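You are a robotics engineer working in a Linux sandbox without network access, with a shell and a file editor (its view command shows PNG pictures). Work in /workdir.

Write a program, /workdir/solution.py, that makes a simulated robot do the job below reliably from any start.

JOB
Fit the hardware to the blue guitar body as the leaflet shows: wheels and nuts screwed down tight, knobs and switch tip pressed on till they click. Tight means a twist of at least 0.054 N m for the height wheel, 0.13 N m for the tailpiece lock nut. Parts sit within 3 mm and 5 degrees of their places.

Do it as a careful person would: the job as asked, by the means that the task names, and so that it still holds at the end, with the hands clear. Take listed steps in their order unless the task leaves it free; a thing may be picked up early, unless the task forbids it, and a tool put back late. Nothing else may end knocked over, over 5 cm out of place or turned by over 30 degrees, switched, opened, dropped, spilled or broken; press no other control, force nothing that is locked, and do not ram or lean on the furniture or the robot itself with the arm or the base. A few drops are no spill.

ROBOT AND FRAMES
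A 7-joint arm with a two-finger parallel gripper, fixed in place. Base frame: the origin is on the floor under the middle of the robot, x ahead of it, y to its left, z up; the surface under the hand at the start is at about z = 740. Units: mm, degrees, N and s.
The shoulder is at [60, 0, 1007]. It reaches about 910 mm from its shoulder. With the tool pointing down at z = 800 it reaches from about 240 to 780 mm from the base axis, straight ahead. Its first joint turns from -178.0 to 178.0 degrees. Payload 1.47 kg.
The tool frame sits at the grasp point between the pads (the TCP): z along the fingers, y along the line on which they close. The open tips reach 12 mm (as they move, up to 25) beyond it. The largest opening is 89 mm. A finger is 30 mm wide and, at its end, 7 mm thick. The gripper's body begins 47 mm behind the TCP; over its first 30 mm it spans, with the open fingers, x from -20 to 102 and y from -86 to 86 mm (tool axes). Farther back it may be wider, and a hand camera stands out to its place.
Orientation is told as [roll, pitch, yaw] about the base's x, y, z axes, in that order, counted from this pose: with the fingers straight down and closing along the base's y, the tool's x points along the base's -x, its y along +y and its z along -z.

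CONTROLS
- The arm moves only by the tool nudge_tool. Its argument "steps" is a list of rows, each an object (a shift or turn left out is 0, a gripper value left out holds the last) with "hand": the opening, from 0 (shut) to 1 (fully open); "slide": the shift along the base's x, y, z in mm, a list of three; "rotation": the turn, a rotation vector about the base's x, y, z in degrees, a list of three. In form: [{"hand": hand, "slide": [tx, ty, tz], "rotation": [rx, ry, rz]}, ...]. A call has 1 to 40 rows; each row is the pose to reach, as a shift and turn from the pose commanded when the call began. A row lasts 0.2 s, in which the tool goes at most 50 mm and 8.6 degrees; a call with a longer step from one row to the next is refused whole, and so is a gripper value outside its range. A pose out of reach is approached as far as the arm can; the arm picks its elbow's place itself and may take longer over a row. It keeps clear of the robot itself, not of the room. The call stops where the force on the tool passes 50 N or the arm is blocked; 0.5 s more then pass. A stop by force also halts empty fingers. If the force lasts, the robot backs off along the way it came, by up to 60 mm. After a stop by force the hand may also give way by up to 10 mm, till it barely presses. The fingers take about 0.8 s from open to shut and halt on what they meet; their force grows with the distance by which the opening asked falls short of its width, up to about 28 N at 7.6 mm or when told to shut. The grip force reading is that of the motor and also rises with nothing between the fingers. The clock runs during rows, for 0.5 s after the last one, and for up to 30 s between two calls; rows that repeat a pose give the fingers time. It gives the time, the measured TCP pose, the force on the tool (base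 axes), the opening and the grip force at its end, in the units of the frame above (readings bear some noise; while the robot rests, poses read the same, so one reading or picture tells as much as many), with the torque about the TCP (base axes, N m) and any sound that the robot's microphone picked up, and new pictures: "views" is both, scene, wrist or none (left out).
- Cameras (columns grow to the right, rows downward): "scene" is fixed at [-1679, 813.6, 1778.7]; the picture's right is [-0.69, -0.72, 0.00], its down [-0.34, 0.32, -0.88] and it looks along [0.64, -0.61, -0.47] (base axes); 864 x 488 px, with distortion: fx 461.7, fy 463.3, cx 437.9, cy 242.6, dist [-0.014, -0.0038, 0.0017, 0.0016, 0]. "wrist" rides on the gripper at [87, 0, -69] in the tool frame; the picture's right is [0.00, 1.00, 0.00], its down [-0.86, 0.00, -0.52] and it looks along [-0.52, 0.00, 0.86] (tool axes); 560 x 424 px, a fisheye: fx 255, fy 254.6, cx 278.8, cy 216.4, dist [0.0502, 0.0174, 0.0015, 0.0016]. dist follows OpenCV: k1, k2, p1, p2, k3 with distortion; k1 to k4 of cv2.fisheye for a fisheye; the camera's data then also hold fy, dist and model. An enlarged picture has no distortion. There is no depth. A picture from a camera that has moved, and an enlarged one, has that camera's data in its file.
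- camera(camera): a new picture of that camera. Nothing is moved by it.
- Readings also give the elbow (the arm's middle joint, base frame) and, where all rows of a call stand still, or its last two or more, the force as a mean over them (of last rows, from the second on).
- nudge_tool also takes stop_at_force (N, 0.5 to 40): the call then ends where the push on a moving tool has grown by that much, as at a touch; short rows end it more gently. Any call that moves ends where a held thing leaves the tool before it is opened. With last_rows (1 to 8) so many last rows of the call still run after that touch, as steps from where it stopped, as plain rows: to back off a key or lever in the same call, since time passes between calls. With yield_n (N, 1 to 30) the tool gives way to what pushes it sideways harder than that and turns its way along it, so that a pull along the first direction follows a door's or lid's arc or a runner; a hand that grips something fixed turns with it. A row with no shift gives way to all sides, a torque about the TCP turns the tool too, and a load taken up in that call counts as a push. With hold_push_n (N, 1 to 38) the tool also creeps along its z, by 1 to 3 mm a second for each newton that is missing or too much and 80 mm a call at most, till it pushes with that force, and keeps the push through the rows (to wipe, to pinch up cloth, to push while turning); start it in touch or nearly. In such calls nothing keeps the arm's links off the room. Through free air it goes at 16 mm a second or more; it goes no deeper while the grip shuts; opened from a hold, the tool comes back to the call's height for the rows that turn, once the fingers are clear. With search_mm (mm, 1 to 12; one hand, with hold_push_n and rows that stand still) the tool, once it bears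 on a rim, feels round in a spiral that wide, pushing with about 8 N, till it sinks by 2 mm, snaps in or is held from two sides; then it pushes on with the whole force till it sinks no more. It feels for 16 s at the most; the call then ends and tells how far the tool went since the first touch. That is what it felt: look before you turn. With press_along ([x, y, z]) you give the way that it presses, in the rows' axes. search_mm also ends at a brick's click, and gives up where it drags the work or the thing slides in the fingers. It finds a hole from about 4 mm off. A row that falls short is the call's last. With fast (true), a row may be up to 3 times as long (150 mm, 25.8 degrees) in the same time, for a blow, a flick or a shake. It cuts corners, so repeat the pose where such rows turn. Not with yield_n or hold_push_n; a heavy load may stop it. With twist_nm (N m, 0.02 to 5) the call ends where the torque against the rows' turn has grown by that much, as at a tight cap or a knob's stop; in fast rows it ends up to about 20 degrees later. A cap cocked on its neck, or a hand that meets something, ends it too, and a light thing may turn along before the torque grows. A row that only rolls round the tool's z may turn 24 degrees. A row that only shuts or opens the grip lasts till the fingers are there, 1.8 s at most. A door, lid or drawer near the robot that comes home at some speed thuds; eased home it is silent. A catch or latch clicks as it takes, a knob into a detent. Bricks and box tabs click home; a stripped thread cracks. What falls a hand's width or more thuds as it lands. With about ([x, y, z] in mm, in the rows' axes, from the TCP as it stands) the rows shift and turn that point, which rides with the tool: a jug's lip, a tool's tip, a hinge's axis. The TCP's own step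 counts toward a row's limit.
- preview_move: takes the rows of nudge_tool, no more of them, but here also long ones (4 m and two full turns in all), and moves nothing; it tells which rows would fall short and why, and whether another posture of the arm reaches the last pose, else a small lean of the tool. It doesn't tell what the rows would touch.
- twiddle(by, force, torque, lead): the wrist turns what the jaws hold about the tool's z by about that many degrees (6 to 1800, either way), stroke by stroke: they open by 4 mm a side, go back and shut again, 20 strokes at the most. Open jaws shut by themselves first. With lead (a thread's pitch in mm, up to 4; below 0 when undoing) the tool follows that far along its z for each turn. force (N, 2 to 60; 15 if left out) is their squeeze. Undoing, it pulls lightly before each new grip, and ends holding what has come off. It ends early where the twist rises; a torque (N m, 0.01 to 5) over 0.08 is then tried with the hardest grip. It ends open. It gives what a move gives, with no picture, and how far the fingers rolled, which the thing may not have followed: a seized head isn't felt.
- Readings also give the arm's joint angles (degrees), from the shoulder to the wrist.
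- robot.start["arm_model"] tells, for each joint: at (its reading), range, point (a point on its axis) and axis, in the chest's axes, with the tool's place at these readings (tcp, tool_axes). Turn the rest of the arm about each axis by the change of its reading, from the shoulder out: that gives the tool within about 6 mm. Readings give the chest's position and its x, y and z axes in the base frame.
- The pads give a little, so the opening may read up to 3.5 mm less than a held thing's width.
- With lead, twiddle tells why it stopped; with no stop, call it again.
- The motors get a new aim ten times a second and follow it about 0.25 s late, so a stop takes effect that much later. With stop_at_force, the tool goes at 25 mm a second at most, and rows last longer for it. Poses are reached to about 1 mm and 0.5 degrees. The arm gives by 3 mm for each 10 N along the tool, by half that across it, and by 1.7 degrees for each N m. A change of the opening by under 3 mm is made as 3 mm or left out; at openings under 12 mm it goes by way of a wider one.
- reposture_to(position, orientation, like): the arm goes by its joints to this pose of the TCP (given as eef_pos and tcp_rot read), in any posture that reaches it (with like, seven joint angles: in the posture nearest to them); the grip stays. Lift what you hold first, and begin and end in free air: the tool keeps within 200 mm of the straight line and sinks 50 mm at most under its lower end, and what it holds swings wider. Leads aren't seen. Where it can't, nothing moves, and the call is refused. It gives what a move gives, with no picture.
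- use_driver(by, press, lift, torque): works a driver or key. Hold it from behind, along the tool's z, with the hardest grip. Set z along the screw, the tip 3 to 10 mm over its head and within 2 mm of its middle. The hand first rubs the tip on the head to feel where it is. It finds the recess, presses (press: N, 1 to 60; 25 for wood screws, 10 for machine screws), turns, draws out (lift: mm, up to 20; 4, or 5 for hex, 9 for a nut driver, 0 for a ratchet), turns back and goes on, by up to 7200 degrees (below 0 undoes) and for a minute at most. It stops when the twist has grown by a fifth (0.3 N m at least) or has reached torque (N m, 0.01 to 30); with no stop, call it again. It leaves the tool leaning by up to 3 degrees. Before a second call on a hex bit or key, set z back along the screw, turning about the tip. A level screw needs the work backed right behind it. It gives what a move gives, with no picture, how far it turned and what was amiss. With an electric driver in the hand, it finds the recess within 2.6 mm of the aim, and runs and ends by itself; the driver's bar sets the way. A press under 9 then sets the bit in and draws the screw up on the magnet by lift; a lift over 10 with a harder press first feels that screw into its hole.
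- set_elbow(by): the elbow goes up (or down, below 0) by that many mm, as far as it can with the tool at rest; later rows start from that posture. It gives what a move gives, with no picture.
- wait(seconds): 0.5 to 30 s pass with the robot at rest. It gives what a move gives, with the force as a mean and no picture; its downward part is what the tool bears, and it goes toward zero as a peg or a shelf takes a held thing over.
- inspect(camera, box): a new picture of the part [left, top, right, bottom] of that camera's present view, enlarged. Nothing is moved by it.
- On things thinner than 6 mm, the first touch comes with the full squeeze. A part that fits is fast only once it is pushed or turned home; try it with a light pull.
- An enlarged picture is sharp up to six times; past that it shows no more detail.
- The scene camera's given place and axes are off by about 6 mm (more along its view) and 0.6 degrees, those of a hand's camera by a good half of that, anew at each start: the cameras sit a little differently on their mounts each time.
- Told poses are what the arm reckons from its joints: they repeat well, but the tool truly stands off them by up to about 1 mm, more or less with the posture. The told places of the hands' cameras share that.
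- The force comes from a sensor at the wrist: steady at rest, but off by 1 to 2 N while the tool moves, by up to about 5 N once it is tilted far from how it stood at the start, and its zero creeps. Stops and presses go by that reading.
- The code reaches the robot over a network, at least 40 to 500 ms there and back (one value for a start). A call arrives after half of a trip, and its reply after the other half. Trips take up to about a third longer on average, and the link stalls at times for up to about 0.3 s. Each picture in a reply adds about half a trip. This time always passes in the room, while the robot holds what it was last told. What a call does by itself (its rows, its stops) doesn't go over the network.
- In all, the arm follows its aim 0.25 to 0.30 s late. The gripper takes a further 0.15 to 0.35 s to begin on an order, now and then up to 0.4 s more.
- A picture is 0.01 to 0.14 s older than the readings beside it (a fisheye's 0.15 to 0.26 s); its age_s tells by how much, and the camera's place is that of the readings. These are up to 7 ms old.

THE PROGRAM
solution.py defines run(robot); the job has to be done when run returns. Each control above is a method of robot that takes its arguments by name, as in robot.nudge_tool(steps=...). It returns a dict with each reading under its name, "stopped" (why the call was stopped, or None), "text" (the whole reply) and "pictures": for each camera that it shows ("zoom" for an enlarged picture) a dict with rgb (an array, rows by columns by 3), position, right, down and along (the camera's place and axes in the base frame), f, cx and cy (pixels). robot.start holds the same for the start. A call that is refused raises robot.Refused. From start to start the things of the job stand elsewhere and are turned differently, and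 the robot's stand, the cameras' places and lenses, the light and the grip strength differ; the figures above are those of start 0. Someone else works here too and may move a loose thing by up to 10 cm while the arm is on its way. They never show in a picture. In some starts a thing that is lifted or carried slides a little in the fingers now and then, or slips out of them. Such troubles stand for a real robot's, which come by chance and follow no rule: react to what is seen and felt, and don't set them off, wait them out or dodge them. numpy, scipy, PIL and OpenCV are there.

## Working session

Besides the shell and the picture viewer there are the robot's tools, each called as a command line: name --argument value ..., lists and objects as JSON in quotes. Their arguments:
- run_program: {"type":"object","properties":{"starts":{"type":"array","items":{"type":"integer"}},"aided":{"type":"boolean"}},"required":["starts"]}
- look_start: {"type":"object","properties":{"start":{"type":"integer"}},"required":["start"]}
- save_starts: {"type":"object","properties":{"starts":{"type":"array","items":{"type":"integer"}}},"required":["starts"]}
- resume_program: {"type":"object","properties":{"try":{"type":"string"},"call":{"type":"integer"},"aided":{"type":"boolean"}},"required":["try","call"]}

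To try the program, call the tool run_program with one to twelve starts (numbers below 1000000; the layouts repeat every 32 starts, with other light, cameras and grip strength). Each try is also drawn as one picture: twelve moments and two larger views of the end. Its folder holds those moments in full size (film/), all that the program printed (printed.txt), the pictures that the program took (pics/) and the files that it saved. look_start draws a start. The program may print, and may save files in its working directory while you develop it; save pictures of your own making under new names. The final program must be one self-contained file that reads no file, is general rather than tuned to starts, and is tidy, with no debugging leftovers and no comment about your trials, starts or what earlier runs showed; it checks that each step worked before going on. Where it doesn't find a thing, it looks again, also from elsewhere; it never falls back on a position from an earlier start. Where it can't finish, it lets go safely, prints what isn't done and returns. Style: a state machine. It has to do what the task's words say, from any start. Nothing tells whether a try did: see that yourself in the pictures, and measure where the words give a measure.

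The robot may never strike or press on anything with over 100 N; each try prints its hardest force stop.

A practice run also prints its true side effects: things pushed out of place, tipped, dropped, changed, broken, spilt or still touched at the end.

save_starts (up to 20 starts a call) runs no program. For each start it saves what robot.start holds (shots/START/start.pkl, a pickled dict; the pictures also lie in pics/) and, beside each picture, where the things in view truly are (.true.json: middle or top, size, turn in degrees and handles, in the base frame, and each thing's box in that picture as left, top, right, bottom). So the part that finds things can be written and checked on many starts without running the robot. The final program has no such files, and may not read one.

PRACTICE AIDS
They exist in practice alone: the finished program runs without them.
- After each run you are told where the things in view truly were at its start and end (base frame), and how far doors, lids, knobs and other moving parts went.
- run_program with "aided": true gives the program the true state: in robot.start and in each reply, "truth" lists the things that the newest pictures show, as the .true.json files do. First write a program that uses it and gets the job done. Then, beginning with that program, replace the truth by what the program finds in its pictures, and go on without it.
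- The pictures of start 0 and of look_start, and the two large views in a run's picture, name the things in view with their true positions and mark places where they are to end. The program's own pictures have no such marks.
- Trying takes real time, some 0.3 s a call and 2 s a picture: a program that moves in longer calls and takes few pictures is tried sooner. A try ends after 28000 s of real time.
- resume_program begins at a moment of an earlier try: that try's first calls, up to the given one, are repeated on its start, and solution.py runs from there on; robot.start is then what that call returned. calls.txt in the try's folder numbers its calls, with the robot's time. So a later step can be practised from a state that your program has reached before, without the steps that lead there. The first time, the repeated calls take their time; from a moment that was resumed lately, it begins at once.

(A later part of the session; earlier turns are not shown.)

View /tmp/kn.png

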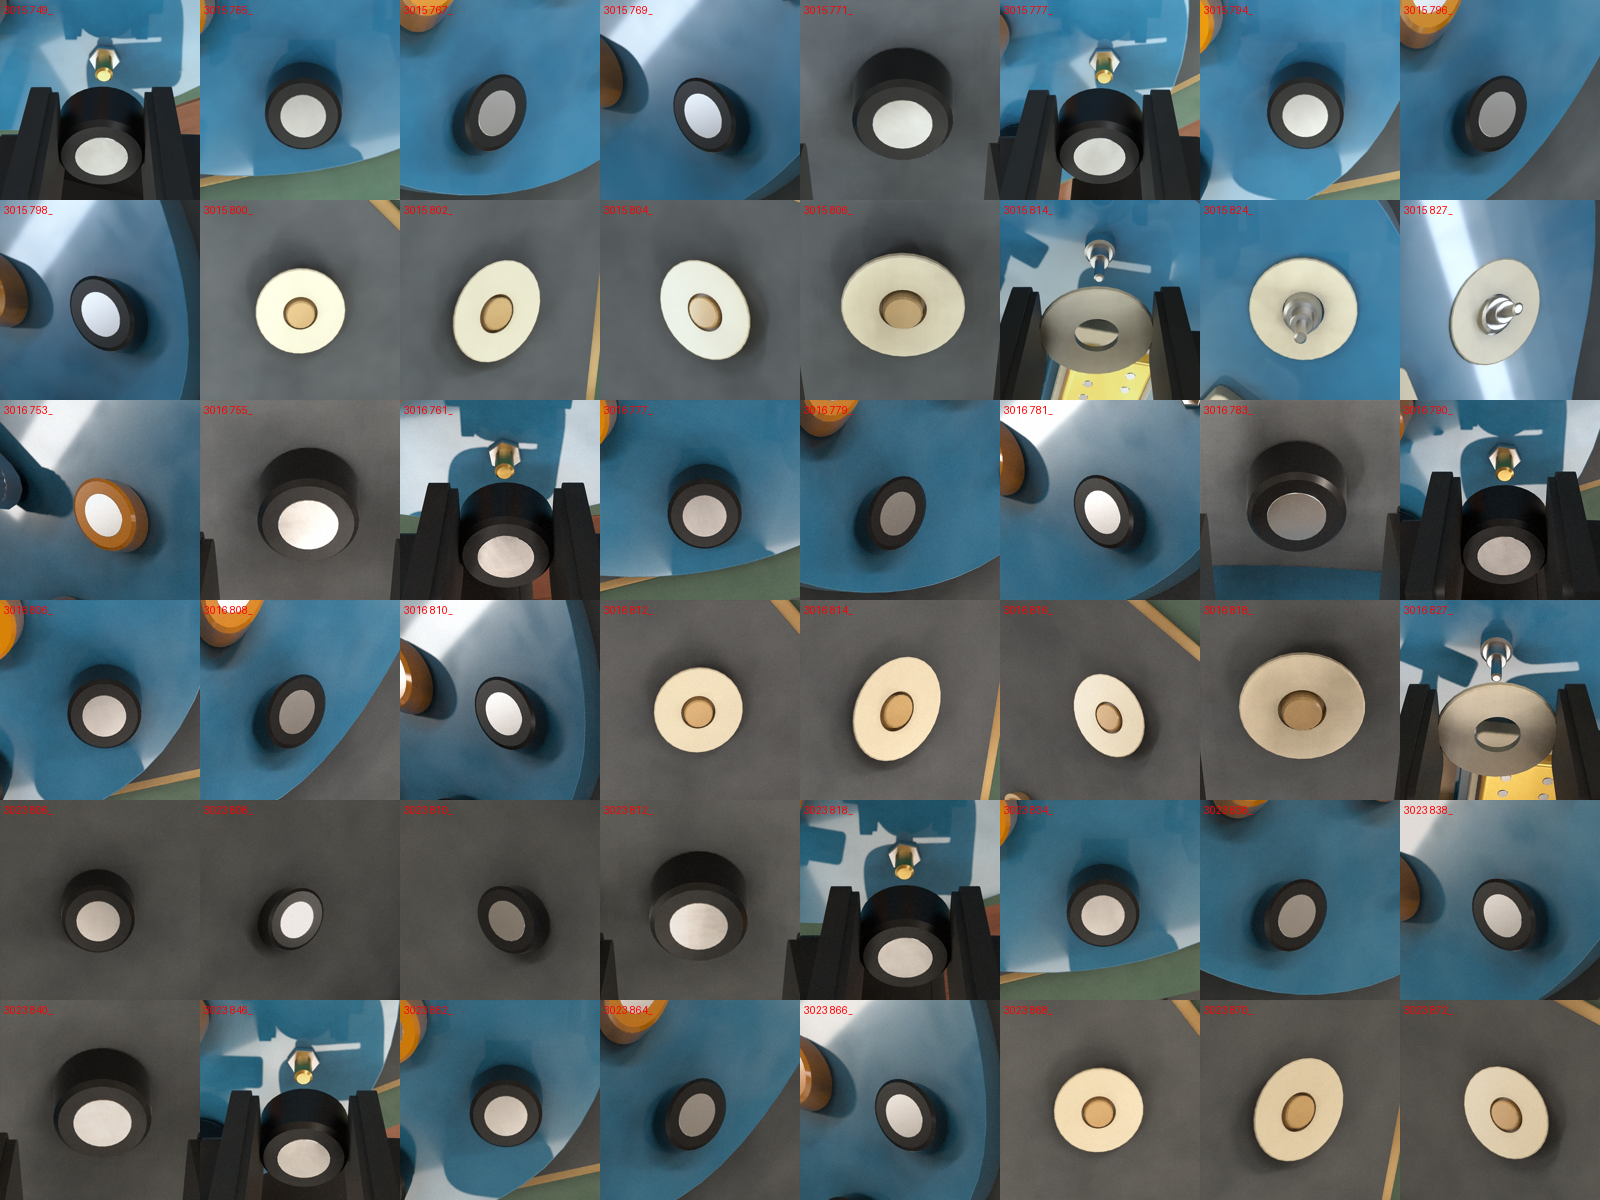

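```bash
cd /workdir && sed -n 1812,2334p solution.py
```

```text
TIP_POKES = POKES - (0.5, 0)


class State(enum.Enum):
    FIND_BODY = enum.auto()
    TRUE_CAMERA = enum.auto()
    SURVEY = enum.auto()
    NEXT_STEP = enum.auto()
    LOCATE = enum.auto()
    SEARCH = enum.auto()
    PLAN = enum.auto()
    MAKE_ROOM = enum.auto()
    SHOVE = enum.auto()
    PICK = enum.auto()
    RESTAGE = enum.auto()
    HOVER = enum.auto()
    INSERT = enum.auto()
    SCREW = enum.auto()
    PRESS = enum.auto()
    CHECK = enum.auto()
    INSPECT = enum.auto()
    RECOVER = enum.auto()
    GIVE_UP = enum.auto()
    DONE = enum.auto()


class Fitter:
    """Each state has a method of its name, which does that state's work and gives the next state."""

    def __init__(self, robot):
        self.robot, self.arm = robot, Arm(robot)
        self.eyes = Eyes(robot, self.arm)
        self.scout = Scout(robot, self.arm, self.eyes)
        self.placed, self.attempts = {}, collections.Counter()
        self.step = self.part = self.grasp = self.push = self.place = self.failed = self.last_seen = self.doubted = None
        self.shunned, self.misses, self.holding, self.clicks = [], [], False, 0
        self.unchecked = [step for step in STEPS if step.kind in (BRIDGE, PICKUP_RING, SWITCH_RING)]

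    def run(self, state=State.FIND_BODY):
        while state is not State.DONE:
            try:
                state = getattr(self, state.name.lower())()
            except (Trouble, self.robot.Refused) as trouble:
                print(f"Trouble in {state.name}: {trouble}")
                self.attempts[self.step] += 1
                self.failed = self.failed if state is State.RECOVER else state
                spent = self.attempts[self.step] > ATTEMPTS
                state = State.DONE if state is State.GIVE_UP else State.GIVE_UP if spent else State.RECOVER
        for step in STEPS:
            if step not in self.placed:
                print(f"Not done: the {step.kind.name} at {step.at} on the body")

    # ------------------------------------------------------------ helpers

    @property
    def world(self):
        return self.scout.world

    def planner(self, margin=1):
        return Planner(self.arm, self.eyes, self.world, self.part, self.step, self.shunned, margin)

    def loose(self, kind):
        return [part for part in self.world.parts if part.kind is kind and not part.fitted]

    def jaws_full(self):
        """Whether the jaws are as wide as the part; a thin one may sit between the finger ends, just beyond the pads."""
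        return self.grasp.width - (7 if self.part.kind is SWITCH_RING else 4) < self.arm.opening < self.grasp.width + 2.5

    def foot_height(self):
        """The height of the held part's foot over the body."""
        return self.world.body.local((self.arm.tool @ self.grasp.held).p)[2]

    def tool_for(self, height, aside=(0, 0), twist=0.0):
        """The tool's pose with the held part at a height over its place, shifted along the jaws' width and their line."""
        place = self.world.body @ Pose((*self.place.p[:2], height), turn(Z, twist) @ self.place.R)
        tool = place @ self.grasp.held.inverse()
        line = unit(tool.R[:, 1] * [1, 1, 0])
        return tool.shifted(aside[0] * np.cross(Z, line) + aside[1] * line)

    def carry(self, tool):
        """Takes the held part to a pose of the tool; from near the bench's edge it goes inward first."""
        board, relief, load = self.world.board, self.world.relief([self.part]), self.grasp.held @ self.part.kind.hull
        room = board.local((self.arm.tool @ load).mean(0))[1] - BENCH_FRONT
        if room < 50:
            travel(self.arm, relief, self.arm.aim.shifted(board.R[:, 1] * (70 - room)), load=load, land=False)
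        travel(self.arm, relief, tool, load=load)
        if not self.jaws_full():
            raise Trouble(f"the {self.part.kind.name} has left the jaws")

    def let_go(self, spare):
        """Opens the jaws by some millimetres and draws the hand back."""
        arm = self.arm
        self.part.pose, self.part.fresh, self.holding = arm.tool @ self.grasp.held, False, False
        arm.grip(min(self.grasp.width + spare, FULL_OPENING))
        self.draw_back()

    def draw_back(self):
        if self.arm.feel(-way_in(self.arm.tool.R) * STANDOFF, 12, 2.5):
            raise Trouble(f"the hand did not come away freely ({self.arm.stopped})")

    def descend(self, tool, force):
        """Goes straight to a pose, slowly at the end. Tells how far short of it a touch has left the tool."""
        arm, way = self.arm, way_in(tool.R)
        if (tool.p - arm.aim.p) @ way < 4 or not arm.feel(tool.p - 3 * way - arm.aim.p, force, 1.5):
            arm.feel(tool.p - arm.aim.p, force, 0.5)
        return (tool.p - arm.tool.p) @ way

    def beneath(self):
        """The humbucker that the present part is to go round, if it is a pickup ring."""
        return next((part for step, part in self.placed.items() if self.step.kind is PICKUP_RING and step.at == self.step.at), None)

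    # ------------------------------------------------------------ getting to know the bench

    def find_body(self):
        self.scout.find_body()
        return State.TRUE_CAMERA

    def true_camera(self):
        self.scout.true_camera()
        return State.SURVEY

    def survey(self):
        self.scout.find_leaflet()
        self.world.parts = self.world.parts_on_stands()
        for zones in (NEAR_ZONES, FAR_ZONES):
            if self.scout.search(zones, False, {step.kind for step in STEPS}):
                break
        return State.NEXT_STEP

    def next_step(self):
        todo = [step for step in STEPS if step not in self.placed]
        if not todo:
            return State.INSPECT
        self.step, self.part, self.shunned, self.misses = todo[0], None, [], []
        return State.LOCATE

    def locate(self):
        choices = self.loose(self.step.kind)
        if self.part not in choices:
            self.part = max(choices, key=lambda part: part.pose.axis[2], default=None)
        if self.part is not None and not self.part.fresh:
            self.last_seen = self.part.centre
            self.part = self.scout.locate(self.part)
        return State.PLAN if self.part else State.SEARCH

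    def search(self):
        """Looks for a missing part where it was last seen, then on its stand, then everywhere."""
        world, kind = self.world, self.step.kind
        if self.last_seen is not None:
            self.scout.search([tuple(world.board.local(self.last_seen)[:2])], True, [kind])
        self.scout.look_at_stands(kind)
        if world.missing([kind]):
            self.scout.search(NEAR_ZONES + FAR_ZONES, True, [kind])
        if not self.loose(kind):
            self.attempts[self.step] += ATTEMPTS // 3
            raise Trouble(f"no {kind.name} is to be seen")
        return State.LOCATE

    # ------------------------------------------------------------ taking a part

    def plan(self):
        """Chooses the first way to deal with the part that is open. A way that has been missed twice goes to the back."""
        self.attempts[self.step] += 1
        if self.attempts[self.step] > ATTEMPTS:
            return State.GIVE_UP
        rest = self.rest_of_step()
        if rest:
            return rest
        roomy, tight = self.planner(), self.planner(0)
        ways = [roomy.direct_grasp, roomy.topple, roomy.staging_grasp, roomy.wall_grasp, roomy.shove,
                tight.direct_grasp, tight.staging_grasp, tight.wall_grasp, tight.shove]
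        for way in sorted(range(len(ways)), key=lambda way: self.misses.count(way) // 2):
            choice = ways[way]()
            if choice:
                self.misses.append(way)
                self.grasp, self.push = (choice, None) if isinstance(choice, Grasp) else (None, choice)
                return State.PICK if self.grasp else State.SHOVE
        return State.MAKE_ROOM

    def make_room(self):
        """Takes the nearest loose part away from one that the hand cannot get at."""
        target = self.part
        others = [part for part in self.world.parts
                  if part is not target and not part.fitted and part.kind not in (SWITCH_RING, SWITCH_TIP)]
        for part in sorted(others, key=lambda part: plan_distance(part.centre, target.centre)):
            if plan_distance(part.centre, target.centre) < part.kind.radius + target.kind.radius + 60:
                self.part = self.scout.locate(part)
                self.grasp = self.part and self.planner().staging_grasp()
                if self.grasp:
                    self.misses.append(None)
                    return State.PICK
        self.part = target
        raise Trouble(f"there is no room to take the {target.kind.name}")

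    def shove(self):
        """Pushes a part over, or away from what keeps the fingers from it."""
        tool, shift, opening = self.push
        travel(self.arm, self.world.relief(), tool.shifted(-way_in(tool.R) * STANDOFF), opening)
        if self.descend(tool, 3) < 2:
            self.arm.feel(shift, 5, 1.5)
            self.arm.feel(-unit(shift) * 2, 5)
            self.part.pose = self.part.pose.shifted(0.6 * (self.arm.tool.p - tool.p) * [1, 1, 0])
        self.draw_back()
        self.part.fresh = False
        return State.LOCATE

    def pick(self):
        arm, part, grasp, kind = self.arm, self.part, self.grasp, self.part.kind
        self.shunned.append(grasp.tool)
        travel(arm, self.world.relief(), grasp.tool.shifted(-way_in(grasp.tool.R) * STANDOFF), grasp.opening)
        if self.has_moved(self.eyes.shoot(ball(part.centre, kind.radius + 10))):
            del self.shunned[-1], self.misses[-1]
            part.fresh = False
            return State.LOCATE
        to_ground = 2.5 * (hand_clearance(self.world.ground(), grasp.tool, grasp.opening, 0) < 1.2 and kind in LOW_KINDS)
        short = self.descend(grasp.tool.shifted(-Z * to_ground), 2.5)
        if short > 0.6 and not arm.stopped:
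            arm.feel(way_in(grasp.tool.R) * short, 2.5)
        elif short > 1.8 + to_ground:
            raise Trouble(f"the fingers met something on their way to the {kind.name}")
        arm.grip(0)
        held = arm.tool.inverse() @ grasp.tool @ grasp.held
        self.grasp = grasp._replace(held=held.shifted(Y * (grasp.held @ (Z * kind.waist) - held @ (Z * kind.waist))))
        if not self.jaws_full():
            raise Trouble(f"the jaws shut to {arm.opening:.1f} mm, not to the width of the {kind.name}")
        self.holding, self.clicks = True, arm.clicks
        self.draw_back()
        self.misses = []
        return State.HOVER if grasp.direct else State.RESTAGE

    def has_moved(self, view):
        """Whether a view shows that the part is no longer where the grasp was planned for it."""
        part = self.part
        hidden = behind(self.world.relief([part], pins=False))
        seen, share = follow(part.kind.edges, part.pose, view, 6, (2, 2, 0.05, 0.05, 0.05, 2), hidden)
        length = match(part.kind, part.pose, [view], hidden)[1]
        confirmed = self.doubted is not None and np.linalg.norm(self.doubted - part.centre) < 1.5
        self.doubted = part.centre
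        return not confirmed and length > 2 * part.kind.radius and (share < 0.35 or np.linalg.norm(seen.p - part.pose.p) > 1.5)

    def restage(self):
        """Sets the held part down on a free place of the board, to take it again in a better way."""
        kind = self.part.kind
        tool = self.grasp.direct and self.planner().staging_pose(self.grasp) or self.grasp.refuge
        self.carry(tool.shifted(-way_in(tool.R) * STANDOFF))
        self.descend(tool.shifted(way_in(tool.R) * 0.7), 2.5)
        self.let_go(9)
        pose = self.part.pose
        if pose.axis[2] > 0.6:
            pose = pose.turned(swing(pose.axis, Z), self.part.centre)
        self.part.pose = pose.shifted(Z * (self.world.board.p[2] - (pose @ kind.hull)[:, 2].min()))
        return State.LOCATE

    # ------------------------------------------------------------ fitting it

    def hover(self):
        """Holds the part over its place, and sees just where the two are. A slanting hand needs two views for that."""
        kind = self.part.kind
        for afresh in (False, True):
            if afresh:
                self.scout.follow_body()
            self.place = self.planner().hold_at(self.grasp)
            if self.place is None:
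                return State.RESTAGE
            spot = self.world.body @ (*self.step.at, 0)
            top = self.world.relief([self.part]).at(spot, 5) - spot[2]
            height, views = max(HOVER_HEIGHT, top + 8 + kind.half[0] * kind.round), []
            place = ball(spot + Z * top / 2, kind.radius + 12)
            if abs(self.grasp.held.axis[2]) < 0.95:
                self.carry(self.tool_for(height + 75, (-70 if kind is SWITCH_RING else 0, 0)))
                views.append(self.eyes.shoot(place))
            self.carry(self.tool_for(height))
            views.append(self.eyes.shoot(np.vstack([ball(self.arm.tool @ self.grasp.held @ kind.middle, kind.radius + 6), place])))
            if not self.sight_part(views[-1]) and self.attempts[self.step] < 4 and kind is not SWITCH_RING:
                return State.RESTAGE
            if self.sight_place(views) or afresh:
                return State.INSERT

    def sight_part(self, view):
        """Corrects the pose of the part in the jaws. Tells whether that is well known now.

        Seen at a slant, a part that sits higher looks like one that sits farther away: each gets its share.
        """
        kind = self.part.kind
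        expected, line = view.tool @ self.grasp.held, unit(view.tool.R[:, 1] * [1, 1, 0])
        axes, steepness = np.column_stack([np.cross(line, Z), line, Z]), unit(view.camera.p - expected.p)[2]
        slack = (*((0.05, 1.5, 1.5) if steepness < 0.45 else (1.5, 1.5, 0.05)), 0.3, 0.3, 0.01 if kind.round else 1)
        seen, share = follow(kind.edges, expected, view, 5, slack, behind(), axes)
        off = axes.T @ (seen.p - expected.p)
        if share < 0.35:
            return False
        shift = axes @ ((0.35 * off[0], off[1], 0.5 * off[0]) if 0.45 <= steepness < 0.92 else off)
        self.grasp = self.grasp._replace(held=view.tool.inverse() @ Pose(expected.p + shift, expected.R if kind.round else seen.R))
        return np.linalg.norm(off) < 2.8

    def sight_place(self, views):
        """Corrects the body's pose by what shows round the place. Tells whether that was about as expected."""
        world, under, kind = self.world, self.beneath(), self.part.kind
        frame = world.body @ Pose((*self.step.at, 0))
        if under:
            edges = under.kind.edges.placed(frame.inverse() @ under.pose)
            hidden = behind(world.relief([self.part, under], pins=False))
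        else:
            edges = EXACT_EDGES.placed(frame.inverse() @ world.body)
            edges = Edges(edges.rows[plan_distance(edges.point, np.zeros(3)) < kind.radius + 12])
            hidden = behind(world.relief([self.part], pins=False), held=Part(kind, self.grasp.held))
        seen, share = follow(edges, frame, views[0], 4, (1, 1, 0.01, 0.01, 0.01, 0.2), hidden)
        if len(views) > 1:
            seen = fit_pose(edges, seen, views, (1.2, 0.8, 0.5, 0.5), (1, 1, 1, 0.01, 0.01, 0.01), hidden)
        good = share > 0.4 and plan_distance(seen.p, frame.p) < 2.5
        if good:
            world.move_body(seen.shifted(Z * (frame.p - seen.p)) @ frame.inverse() @ world.body)
        if under:
            lying = world.body.inverse() @ under.pose
            self.place = Pose(lying.p, turn(Z, wrap(2 * bearing(lying.R[:, 0])) / 2) @ self.place.R)
        return good

    def poke(self, aside, height):
        """Lowers the part from a height, twisting it if it is round and meets a rim. Tells how low its foot came."""
        arm, step = self.arm, self.step
        twist = TWIST if step.kind.round else 0
        start = self.tool_for(height, aside, -twist / 2)
        if arm.tool.p[2] < start.p[2]:
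            arm.reach(Pose([*arm.tool.p[:2], start.p[2]], arm.aim.R))
        arm.reach(Pose([*start.p[:2], arm.tool.p[2]], start.R))
        self.descend(self.tool_for(step.caught - 0.8, aside, -twist / 2), 3)
        for way in (1, -1):
            before = self.foot_height()
            if before < step.caught:
                break
            arm.feel(-Z * min(3, before - step.caught + 2), 8, 0.4, way * twist, (arm.tool @ self.grasp.held).p)
            if self.foot_height() > before - 0.5:
                break
        return self.foot_height()

    def insert(self):
        """Gets the part onto its pin or into its rim, and lowers it as far as the hand has room."""
        arm, step = self.arm, self.step
        pokes, heights, free_force = TIP_POKES if step.kind is SWITCH_TIP else POKES, [], arm.force[2]
        for aside in pokes:
            heights.append(self.poke(aside, max(heights, default=step.clear) + 2))
            if heights[-1] < step.caught or not self.jaws_full():
                break
        else:
            best = pokes[np.argmin(heights)]
            if min(heights) > np.median(heights) - 1 or self.poke(best, max(heights) + 2) > min(heights) + 0.6:
                raise Trouble(f"the {step.kind.name} does not go onto its place")
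        if not self.jaws_full():
            raise Trouble(f"the {step.kind.name} has left the jaws")
        relief, spare = self.world.relief([self.part]), 9 if step.kind is SWITCH_TIP else 4.5
        drops = np.arange(0, self.foot_height() - step.home + 1, 0.5)
        clear = [hand_clearance(relief, arm.aim.shifted(-Z * drop), self.grasp.width + spare) > 0.3 for drop in drops]
        room = drops[np.logical_and.accumulate(clear)].max(initial=0)
        if room > 0.5:
            self.descend(arm.aim.shifted(-Z * room), float(np.clip(5 + free_force - arm.force[2], 2, 5)))
        if step.snug and self.foot_height() < step.snug - 2:
            raise Trouble(f"the {step.kind.name} has gone down beside its pin")
        if step.kind is SWITCH_TIP and self.attempts[step] < ATTEMPTS / 2:
            view = self.eyes.shoot(ball(arm.tool @ self.grasp.held @ step.kind.middle, 20))
            if not self.sight_part(view) or self.foot_height() > step.caught + 0.7:
                raise Trouble("the switch tip has given way in the jaws")
        self.part.fitted, axes = True, (arm.tool @ self.grasp.held).R
        if step.lead:
            self.holding = False
        else:
            self.let_go(spare)
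        self.part.pose = Pose(self.world.body @ (*self.place.p[:2], step.snug or step.home), axes)
        return State.SCREW if step.lead else State.PRESS if step.clicks else State.CHECK

    def screw(self):
        """Turns the part down its thread, and pulls it till it holds against more than its torque."""
        arm, step, body, part, kind = self.arm, self.step, self.world.body, self.part, self.part.kind
        width, axes = 2 * kind.half[0], hand_axes(arm.azimuth(part.centre))
        height = max(body.local(part.pose.p)[2], step.home)

        def at(foot):
            return Pose(body @ (*step.at, foot + max(kind.tips, 1.3) + tip_reach(width)) - axes @ self.eyes.grip_offset, axes)

        arm.grip(width + 8)
        if np.linalg.norm(arm.tool.p - at(height).p) > 5:
            travel(arm, self.world.relief(), at(height + STANDOFF))
            if self.descend(at(height), 3) > 2:
                raise Trouble(f"the fingers met something on their way to the {kind.name}")
        arm.move(at(height))
        for _ in range(7):
            turns = np.clip((height - step.home) / step.lead + 0.5, 1, 3)
            lead = np.clip((height - step.home) / turns, 0.02, step.lead)
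            rolled = arm.twiddle(by=float(360 * turns), lead=float(lead), force=15, torque=step.torque + 0.03)
            if arm.opening < width:
                raise Trouble(f"the {kind.name} is not between the jaws")
            height = max(height - lead * rolled / 360, step.home)
            part.pose, at_end = body @ Pose((*step.at, height)), arm.stopped or height < step.home + 0.1
            arm.move(at(height))
            part.fast = bool(at_end) and arm.pull_tight() > step.torque + 0.015
            if part.fast:
                self.draw_back()
                return State.CHECK
        raise Trouble(f"the {kind.name} does not come tight")

    def press(self):
        """Presses the part home from above with the finger tips, harder each time till it clicks."""
        arm, step, part, relief = self.arm, self.step, self.part, self.world.relief([self.part])
        foot = self.world.body.local(part.pose.p)[2]
        opening = 0 if step.kind is SWITCH_TIP else 6
        top = self.world.body @ (*step.at, foot + step.kind.height + tip_reach(opening))
        tools = [Pose(top - R @ self.eyes.grip_offset, R) for R in map(hand_axes, range(0, 360, 30))]
        tool = min(tools, key=lambda tool: abs(arm.roll_of(tool)) + 1000 * (hand_clearance(relief, tool, opening) < 5))
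        travel(arm, self.world.relief(), tool.shifted(Z * 15), opening)
        lowest = tool.p[2] + step.home - foot - 2.5
        self.descend(Pose([*tool.p[:2], lowest - 1.5], tool.R), 2.5)
        for force in (20, 29, 38) if arm.tool.p[2] > lowest else ():
            arm.feel(-Z * (force / 3 + 8), force, 0.5)
            part.fast, is_gone = arm.clicks > self.clicks, arm.tool.p[2] < lowest
            arm.move(tool.shifted(Z), stride=3)
            if part.fast or is_gone:
                break
        if part.fast:
            part.pose = Pose(self.world.body @ (*step.at, step.home), part.pose.R)
        self.draw_back()
        return State.CHECK

    def rest_of_step(self):
        """The state that carries the step on if the part, as it has been seen, is on its place; or else None."""
        step, part, body = self.step, self.part, self.world.body
        off = body.local(part.pose.p) - (*step.at, step.home)
        askew = 0 if part.kind.round else abs(wrap(2 * bearing(body.R.T @ part.pose.R[:, 0])) / 2)
        caught = -3 < off[2] < (step.caught - step.home + 0.5 if step.snug else 2.2)
        part.fitted = np.hypot(*off[:2]) < 2.4 and max(angle(part.pose.axis, Z), askew) < 4 and caught
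        if not part.fitted:
            return None
        if step.snug and not (part.fast and off[2] < 2.2):
            return State.SCREW if step.lead else State.PRESS
        self.placed[step] = part
        return State.NEXT_STEP

    def check(self):
        """Looks whether the part sits at its place; if it does not seem to, the body may have moved.

        A part that has clicked or come tight counts as fitted unless it is seen to stand too high.
        """
        world, part, kind = self.world, self.part, self.part.kind
        self.attempts[self.step] += 1
        if self.attempts[self.step] > ATTEMPTS:
            return State.GIVE_UP
        self.placed.pop(self.step, None)
        self.arm.grip(FULL_OPENING)
        for afresh in (False, True):
            if afresh:
                self.scout.follow_body()
            views = self.scout.views_round(part.centre, kind.radius + 13, [part])
            hidden, expected = behind(world.relief([part], pins=False)), part.pose
            fits = [fit_pose(kind.edges, expected.shifted(Z * up), views, (2, 2, 1.2, 1.2, 0.7, 0.5, 0.5), (2, 2, 2, 3, 3, 3), hidden)
                    for up in (0, 3, 6)]
            share, part.pose = max(((match(kind, fit, views, hidden)[0], fit) for fit in fits), key=lambda fit: fit[0])
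            rest = share > (RING_SHARE if self.beneath() else 0.42) and self.rest_of_step()
            if rest:
                return rest
            part.pose, part.fitted = expected, True
        if part.fast:
            self.placed[self.step] = part
            return State.NEXT_STEP
        print(f"The {kind.name} does not sit at its place")
        part.fitted = part.fresh = False
        return State.LOCATE

    def inspect(self):
        """At the end, checks once more each part that nothing holds down."""
        if not self.unchecked:
            return State.DONE
        self.step = self.unchecked.pop(0)
        self.part, self.shunned, self.misses = self.placed[self.step], [], []
        return State.CHECK

    # ------------------------------------------------------------ when something has gone wrong

    def free_hand(self):
        """Takes the hand away from whatever it is near. What does not come along freely is let go where it is."""
        arm, part = self.arm, self.part
        if self.holding and (self.failed is State.PICK or not self.jaws_full()):
            pose, self.holding = arm.tool @ self.grasp.held, False
            part.pose = pose.shifted(Z * (self.world.ground().at(pose.p) - (pose @ part.kind.hull)[:, 2].min()))
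        if self.failed in (State.PICK, State.SCREW):
            arm.grip(self.grasp.opening if self.failed is State.PICK else 2 * part.kind.half[0] + 8)
        if self.world is None or hand_clearance(self.world.relief(), arm.tool, arm.opening, 8) < 0.7 * STANDOFF:
            try:
                self.draw_back()
            except Trouble:
                if not self.holding:
                    raise
                self.let_go(6)
        arm.untangle()

    def recover(self):
        """Picks the work up again from what the hand holds once it is free."""
        part = self.part
        self.free_hand()
        if self.failed in (State.FIND_BODY, State.TRUE_CAMERA):
            return State.FIND_BODY
        if self.failed is State.SURVEY:
            return State.SURVEY
        if self.holding:
            part.fitted = False
            return State.HOVER if part.kind is SWITCH_RING else State.RESTAGE
        if part is not None:
            part.fresh = False
        return State.CHECK if part is not None and part.fitted else State.LOCATE

    def give_up(self):
        """Sets down what the hand holds, on a free place or else right below it, and takes the hand away."""
        arm = self.arm
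        for _ in range(3):
            with contextlib.suppress(Trouble, self.robot.Refused):
                self.free_hand()
                if self.holding:
                    self.restage()
                break
        if self.holding and self.descend(Pose([*arm.aim.p[:2], self.world.bench], arm.aim.R), 3) > 2:
            self.let_go(9)
        return State.DONE


def run(robot):
    Fitter(robot).run()
```

```bash
cd /workdir && sed -n 1178,1496p solution.py
```

```text
        group = points[labels[tuple(cells.T)] == label]
        middle, radius = cv2.minEnclosingCircle(group[:, :2].astype(np.float32))
        rank = min(len(group), 2 * radius ** 2) * (1 if radius < 62 else 0.001)
        if radius >= 62:
            middle, radius = group[plan_distance(group[:, :2], middle).argmax(), :2], 50
        if len(group) > 10 and rank > best[0]:
            best = (rank, (np.array([*middle, np.median(group[:, 2])]), radius))
    return best[1]


def resting_axes(kind, slopes):
    """The ways a part may lie; one that is not round lies on a face, level or on one of the slopes (rotations)."""
    if kind.round:
        return [turn(heading(a), tilt) for tilt in np.arange(9) * 22.5
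                for a in np.linspace(0, 360, 1 + int(23 * math.sin(math.radians(tilt))), endpoint=False)]
    sweeps = ((0, 180), (90, 180)) if kind in REVERSIBLE else ((0, 180), (90, 360), (180, 180))
    return [slope @ turn(Z, yaw) @ turn(Y, roll)
            for slope in slopes for roll, sweep in sweeps for yaw in np.arange(0, sweep, 200 / kind.half[1])]


def slopes_near(world, spot, radius):
    """Level, and the tilts of a thing that leans on an edge of the board or the body, or on what stands on them."""
    local, relief = world.board.local(spot), world.relief()
    tilts = [(world.board.R[:, k] * np.sign(local[k]), tilt)
             for k in (0, 1) if abs(abs(local[k]) - BOARD_HALF[k]) < radius for tilt in (12, 24, 36)]
    for way in map(heading, range(0, 360, 45)):
        rise = relief.at(spot - way * np.arange(5, radius, 3)[:, None], 3).max(initial=0) - relief.at(spot + way * radius)
        tilts += [(way, tilt) for tilt, least in ((16, 6), (35, 30), (55, 30)) if rise > least]
    return [np.eye(3)] + [turn(np.cross(Z, way), tilt) for way, tilt in tilts]


def has_tint(kind, pose, views):
    colours = []
    for view in views:
        points, centre = projected_edges(kind.edges, pose, view)[0], pose @ kind.middle
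        uv = view.project(centre + 0.85 * (points - centre))
        colours.append(sample(view.rgb, uv[view.shows(uv)]).astype(float))
    red, _, blue = np.vstack([*colours, np.zeros((1, 3))]).T
    return kind.tint[0] < np.percentile((red - blue) / (red + blue + 20), 70) <= kind.tint[1]


def match(kind, pose, views, hidden):
    """The share of a part's edges that views show, and the length of edge that this rests on."""
    share, count = agreement(kind.edges, pose, views, hidden, 0.25 + kind.radius / 200)
    return share, count * kind.pitch / len(views)


def settle(world, kind, pose, views, hidden):
    """A part at a pose that fits the views: the right way up if either will do; level, and on what bears it, if it nearly is."""
    outward = unit((pose.p - world.board.p) * [1, 1, 0])
    if kind in REVERSIBLE and pose.axis @ (Z + 0.4 * outward) < 0:
        pose = pose.turned(turn(pose.R[:, 1], 180), pose @ kind.middle)
    centre = pose @ kind.middle
    rise = world.ground().at(centre) + TIP_LYING_HEIGHT - centre[2]
    if kind is SWITCH_TIP and abs(angle(pose.axis, Z) - TIP_LYING_TILT) < 9 and abs(rise) < 1.5:
        pose = pose.turned(turn(np.cross(Z, pose.axis), TIP_LYING_TILT - angle(pose.axis, Z)), centre).shifted(Z * rise)
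    up = Z * np.sign(pose.axis[2])
    if angle(pose.axis, up) < 6:
        pose = pose.turned(swing(pose.axis, up), centre)
        pose = fit_pose(kind.edges, pose, views, (0.7, 0.5, 0.5), (2, 2, 2, 0.01, 0.01, 2), hidden)
        rises = np.array([world.ground().at(centre), world.board.p[2] + STAND_HEIGHT]) - (pose @ kind.hull)[:, 2].min()
        pose = pose.shifted(Z * rises[np.abs(rises) < 1.5].sum())
    return Part(kind, pose, fresh=True)


def refine(kind, pose, views, hidden):
    reaches = [min(reach, max(kind.radius / 6, 2)) for reach in (4, 4, 3, 3, 2, 2, 1.2, 1.2, 0.7, 0.5, 0.5)]
    return fit_pose(kind.edges, pose, views, reaches, (4, 4, 4, 15, 15, 15), hidden)


def recognise(world, views, spot, reach, shapes):
    """The part, of one of the shapes, that views show within reach of a spot; or None."""
    ground, pins, hidden = world.ground(), world.relief(world.parts), behind(world.relief(pins=False))
    levels = np.r_[ground.at(ball(spot, 14)), world.relief().at(spot)]
    spot = np.array([*spot[:2], (levels.min() + levels.max()) / 2])
    across, up = np.linspace(-reach, reach, 41), np.linspace(-1, 1, 15) * (np.ptp(levels) / 2 + 1.5)
    offsets = np.stack(np.meshgrid(across, across, up), -1).reshape(-1, 3)
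    maps, lookups = [], []
    for view in views:
        cells = np.rint((view.project(spot + offsets) - view.project(spot)) / 4).astype(int)
        maps.append(EdgeMap(view, 4, np.abs(cells).max(), [(BOARD_EDGES, world.board)]))
        lookups.append((cells + maps[-1].span) @ [1, 2 * maps[-1].span + 1])
    best = (0, None, None)
    for kinds in shapes:
        kind, guesses, tried = kinds[0], [], []
        for R in resting_axes(kind, slopes_near(world, spot, kind.radius)):
            pose = Pose(spot - R @ kind.middle - Z * ((kind.hull - kind.middle) @ R[2]).min(), R)
            scores = sum(m.scores(kind.edges, pose).ravel()[lookup] for m, lookup in zip(maps, lookups))
            guesses.append((scores.max(), pose.shifted(offsets[scores.argmax()])))
        for _, pose in sorted(guesses, key=lambda guess: -guess[0])[:60]:
            if sum(angle(pose.axis, axis) < 50 for axis in tried) > 3:
                continue
            tried.append(pose.axis)
            pose = refine(kind, pose, views, hidden)
            share, length = match(kind, pose, views, hidden)
            merit = (share - 0.3) * length * (0.7 if kind is BRIDGE and pose.axis[2] < -0.5 else 1)
            others = [part for part in world.parts if kind is not PICKUP_RING or part.kind is kind or share < RING_SHARE]
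            taken = any(part.kind.distance(part.pose.local(pose @ kind.middle)) < 0 for part in others)
            taken |= kind not in REVERSIBLE and pose.axis[2] < 0.5 and pins.clearance(pose @ kind.middle[None]) < 0
            if merit > best[0] and share > 0.45 and not taken and ground.clearance(pose @ kind.hull, -3) > -3.5:
                named = [k for k in kinds if has_tint(k, pose, views)]
                best = (merit, named[0], pose) if named else best
    merit, kind, pose = best
    return settle(world, kind, pose, views, hidden) if kind and merit > 1.2 * kind.radius else None


def follow(edges, pose, view, search, slack, hidden, axes=np.eye(3)):
    """Fits a shape to one view, first looking for it up to search mm aside. Gives its pose and the share of edges met."""
    scale = view.scale(pose.p)
    shift = EdgeMap(view, 3, math.ceil(search * scale / 3)).best_shift(edges, pose, hidden)
    guess = pose.shifted(view.on_level(view.project(pose.p) + shift, pose.p[2]) - pose.p)
    fits = [fit_pose(edges, start, [view], (1.5, 1.2, 0.8, 0.5, 0.5), slack, hidden, axes) for start in (pose, guess)]
    shares = [agreement(edges, fit, [view], hidden, 0.35)[0] for fit in fits]
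    better = int(shares[1] > 1.15 * shares[0])
    return fits[better], shares[better]


ZONE_HALF = 125.0
NEAR_ZONES = [(180, -105), (390, -105), (390, 105), (180, 105), (-190, 105), (-400, 105), (-400, -105), (-190, -105)]
FAR_ZONES = [(0, -105), (0, 105), (580, -105), (580, 105), (-590, 105), (-590, -105)]


class Scout:
    """Finds out where everything is."""

    def __init__(self, robot, arm, eyes):
        self.robot, self.arm, self.eyes = robot, arm, eyes
        self.world = None

    def look(self, eye, points, relief=None):
        """A view of some points from eye, or None if the camera cannot get there."""
        relief = relief or self.world.relief()
        tool = self.eyes.stance(relief, eye, points, self.arm.opening)
        if tool is None:
            return None
        try:
            travel(self.arm, relief, tool)
        except Trouble:
            self.arm.untangle()
            return None
        return self.eyes.shoot(points)

    def find_body(self):
        arm, eyes = self.arm, self.eyes
        picture = self.robot.start["pictures"]["wrist"]
        for azimuth in (0, 50, -50, 100, -100, None):
            body, match = rough_body(picture["rgb"], lambda points: eyes.fisheye(camera_pose(picture).local(points)))
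            if match > 0.4:
                break
            if azimuth is None:
                raise Trouble("the guitar body is not in sight")
            arm.move(Pose([*arm.tool.p[:2], ROUGH_BENCH + 350], arm.tool.R))
            arm.move(Pose(heading(azimuth) * 400 + Z * (ROUGH_BENCH + 350), hand_axes(azimuth)))
            picture = self.robot.camera(camera="wrist")["pictures"]["wrist"]
        arm.move(Pose([*arm.tool.p[:2], max(arm.tool.p[2], ROUGH_BENCH + 330)], arm.tool.R), opening=FULL_OPENING)
        self.world = World(body)
        view = self.look(body @ (0, 30, 360), patch(body, (-230, 250), (-170, 170)))
        if view is None:
            raise Trouble("the guitar body is out of reach")
        body, match = rough_body(view.rgb, view.project)
        body = fit_pose(OUTLINE_EDGES, body, [view], (10, 10, 6, 6, 3, 3), (20, 20, 1, 0.05, 0.05, 5), behind())
        self.world = World(body)

    def true_camera(self):
        """Feels the height of the body, then fits the camera's mount to views of the body from all round."""
        arm, eyes, world = self.arm, self.eyes, self.world
        relief, spot = world.relief(), world.body @ (-35, -55, 0)
        above = Pose(spot + Z * (tip_reach(20) + 12), hand_axes(arm.azimuth(spot)))
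        travel(arm, relief, above, opening=20)
        fingers = eyes.shoot(arm.tool @ ball(Z * 12, 24))
        if not arm.feel(-Z * 24, 2.0, 0.6):
            raise Trouble("the body's top was not felt")
        body = Pose([*world.body.p[:2], arm.tool.p[2] - tip_reach(arm.opening)], world.body.R)
        arm.move(above)
        views, tools = [], []
        stations = [((-50, 25), (-125, 65), (-45, 95)), ((100, -40), (45, 165), (-140, 50))]
        for (at, *ranges), way in zip(stations, (1, -1)):
            for roll, height in ((-150, 110), (-90, 70), (-30, 110), (30, 70), (90, 110), (150, 70))[::way]:
                spot = body @ (*at, height)
                travel(arm, relief, Pose(spot, hand_axes(arm.azimuth(spot) - roll)), opening=FULL_OPENING)
                tools.append(arm.tool)
                views.append(eyes.shoot(patch(body, *ranges, 10)))
        seats = [tool.inverse() @ view.told for tool, view in zip(tools, views)]
        eyes.seat = Pose(np.mean([seat.p for seat in seats], 0), Rotation.from_matrix([seat.R for seat in seats]).mean().as_matrix())
        arm.bias = np.mean([tool.p - (view.told @ eyes.seat.inverse()).p for tool, view in zip(tools, views)], 0)
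        arm.aim = arm.aim.shifted(-arm.bias)
        body, eyes.mount = calibrate(body, views)
        match = agreement(EXACT_EDGES, body, views, behind())[0]
        if match < 0.45:
            raise Trouble("the body's fittings are not where its outline puts them")
        fingers.camera, fingers.tool = fingers.told @ eyes.mount, fingers.told @ eyes.seat.inverse()
        seen = fit_pose(finger_edges(fingers.opening), fingers.tool, [fingers], (1.5, 1, 0.5, 0.5), (1, 1, 0.01, 0.01, 0.01, 0.01))
        eyes.grip_offset = fingers.tool.local(seen.p) * Y
        self.world = World(body)

    def find_leaflet(self):
        world = self.world
        for u in (90, 0, 180):
            view = self.look(world.body @ (u, 80, 360), patch(world.board, (u - 290, u + 290), (170, 280), -BOARD_HEIGHT))
            leaflet = view and leaflet_edge(world, view)
            if leaflet:
                world.leaflet, world.leaflet_half = leaflet, LEAFLET_HALF
                break

    def follow_body(self):
        """Looks at the body again, as it may have been moved."""
        world = self.world
        view = self.look(world.body @ (0, 20, 330), patch(world.body, (-300, 300), (-220, 220)))
        if view is None:
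            raise Trouble("the guitar body is out of reach")
        rough, share = rough_body(view.rgb, view.project)
        gap = plan_distance(rough @ (200, 0, 0), world.body @ (200, 0, 0)) + plan_distance(rough.p, world.body.p)
        body = Pose([*rough.p[:2], world.body.p[2]], rough.R) if share > 0.4 and gap > 20 else world.body
        slack = (20, 20, 0.01, 0.01, 0.01, 5)
        world.move_body(fit_pose(OUTLINE_EDGES, body, [view], (12, 12, 8, 6, 4, 3, 2), slack, behind()))
        views = [self.look(world.body @ (u, v, 220), patch(world.body, (u - 70, u + 70), (v - 70, v + 70)))
                 for u, v in ((-60, 25), (105, -45))]
        hidden = behind(world.relief(pins=False))
        world.move_body(fit_pose(EXACT_EDGES, world.body, [v for v in views if v], (3, 3, 2, 2, 1, 1, 0.6), slack, hidden))

    def views_round(self, centre, radius, without=()):
        """Close views of a place from three sides, steeper where something is in the way."""
        relief, views = self.world.relief(), []
        others, first = self.world.relief(without, pins=False), yaw_and_lean(self.arm.tool.R)[0]
        rim = np.array([centre + heading(a) * 8 for a in range(0, 360, 45)])
        rim[:, 2] = max(centre[2], others.at(centre))
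        for side in (0, 120, 240):
            for aside, up in ((75, 185), (50, 195), (25, 200), (0, 215), (-40, 240)):
                eye = centre + heading(first + side) * aside + Z * up
                view = (aside <= 0 or others.hides(rim, eye).mean() < 0.4) and self.look(eye, ball(centre, radius), relief)
                if view:
                    views.append(view)
                    break
        return views

    def examine(self, spot, size):
        """The part at a spot where something of about a size (radius) lies, or None."""
        small = size < SMALL
        views = self.views_round(spot + Z * (3 if small else 7), 32 if small else 75)
        shapes = [kinds for kinds in SHAPES if (kinds[0].radius < SMALL or not small)]
        part = recognise(self.world, views, spot, 12 if small else 32, shapes) if len(views) > 1 else None
        if part and not small and part.kind.radius < SMALL:
            return self.examine(part.centre - Z * 3, part.kind.radius)
        return part

    def look_at_stands(self, kind):
        """Looks whether parts of a kind are on their stands."""
        for part in self.world.parts_on_stands():
            if part.kind is kind and self.world.missing([kind]):
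                self.world.add(part)
                self.locate(part)

    def locate(self, part):
        """Looks closely at a part that is thought to lie at its pose. Gives it as it is seen, or None."""
        world, kind = self.world, part.kind
        views = self.views_round(part.centre, kind.radius + 20, [part])
        world.parts.remove(part)
        if len(views) < 2:
            return None
        hidden = behind(world.relief(pins=False))
        pose = refine(kind, part.pose, views, hidden)
        if match(kind, pose, views, hidden)[0] > 0.6 and angle(pose.axis, Z) < 5 and has_tint(kind, pose, views):
            found = settle(world, kind, pose, views, hidden)
        else:
            found = recognise(world, views, part.centre, 20, [[kind]])
        if found:
            world.add(found)
        return found

    def search(self, zones, on_body, kinds):
        """Looks over zones (middles in the board's frame) and examines what shows. Tells whether all of the kinds are found."""
        world, marks, views = self.world, [np.zeros((0, 3))], []
        for u, v in zones:
            points = patch(world.board, (u - ZONE_HALF, u + ZONE_HALF), (max(v - ZONE_HALF, BENCH_FRONT - 20), v + ZONE_HALF))
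            for nearer in (1, 0.8, 0.6):
                view = self.look(world.board @ (u * nearer, v * nearer, 300), points)
                if view:
                    views.append(((u, v), view))
                    break
        hidden, slack = behind(world.relief()), (1, 1, 0.01, 0.001, 0.001, 0.1)
        world.board = fit_pose(BOARD_EDGES, world.board, [view for _, view in views], (3, 2, 1), slack, hidden)
        marks = np.vstack(marks + [unexplained(world, view, middle, ZONE_HALF, on_body) for middle, view in views])
        world.clutter = marks
        views.clear()
        for _ in range(30):
            cluster = likeliest_cluster(marks)
            if cluster is None or not world.missing(kinds):
                break
            spot, size = cluster
            radii = [kind.radius for kind in world.missing(kinds)]
            part = self.examine(spot, max(size, min(radii)))
            if not part and 12 < size and max(size, min(radii)) < SMALL < max(radii):
                part = self.examine(spot, SMALL)
            if part:
                world.add(part)
                outline = cv2.convexHull((part.pose @ part.kind.hull)[:, :2].astype(np.float32))
                marks = marks[[cv2.pointPolygonTest(outline, (x, y), True) < -0.6 * part.kind.height - 4 for x, y, _ in marks]]
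                world.clutter = marks
            else:
                marks = marks[plan_distance(marks, spot) > size + 1]
        return not world.missing(kinds)


# ---------------------------------------------------------------- choosing grasps and places

STANDOFF = 32.0
TWIST = 50.0
SHOVE, TOPPLE = 30.0, 22.0
WIDEST = FULL_OPENING - 2.5

# Where a part's waist may lie on the pads, from the middle of the finger tips: anywhere, the switch tip's, a flat ring's.
OFFSETS = np.array([(x, 0, -depth) for x in (-17, -14, -13, -11.5, -9, -5, 0, 5, 9, 11.5, 13, 14, 17)
                    for depth in (-14, -6, -2, 0.5, 1.4, 2, 3, 4, 5, 6.5, 8, 11, 14)] + [(-15.1, 0, -2.1), (15.1, 0, -2.1)])
CORNERS = np.array([(x * side, 0, -depth) for side in (1, -1) for x, depth in ((13.0, 4.0), (13.4, 3.6), (13.8, 3.2))])
LOW_CORNER = np.array([-15.6, 0, -2.3])

# A pickup ring's walls: middle, thickness, and how far along them the fingers may sit.
RING_WALLS = [wall for side in (1, -1) for wall in (((0, 40.45 * side), 10.1, (0,)), ((21.25 * side, 0), 3.5, (0, 15, -15)))]
```

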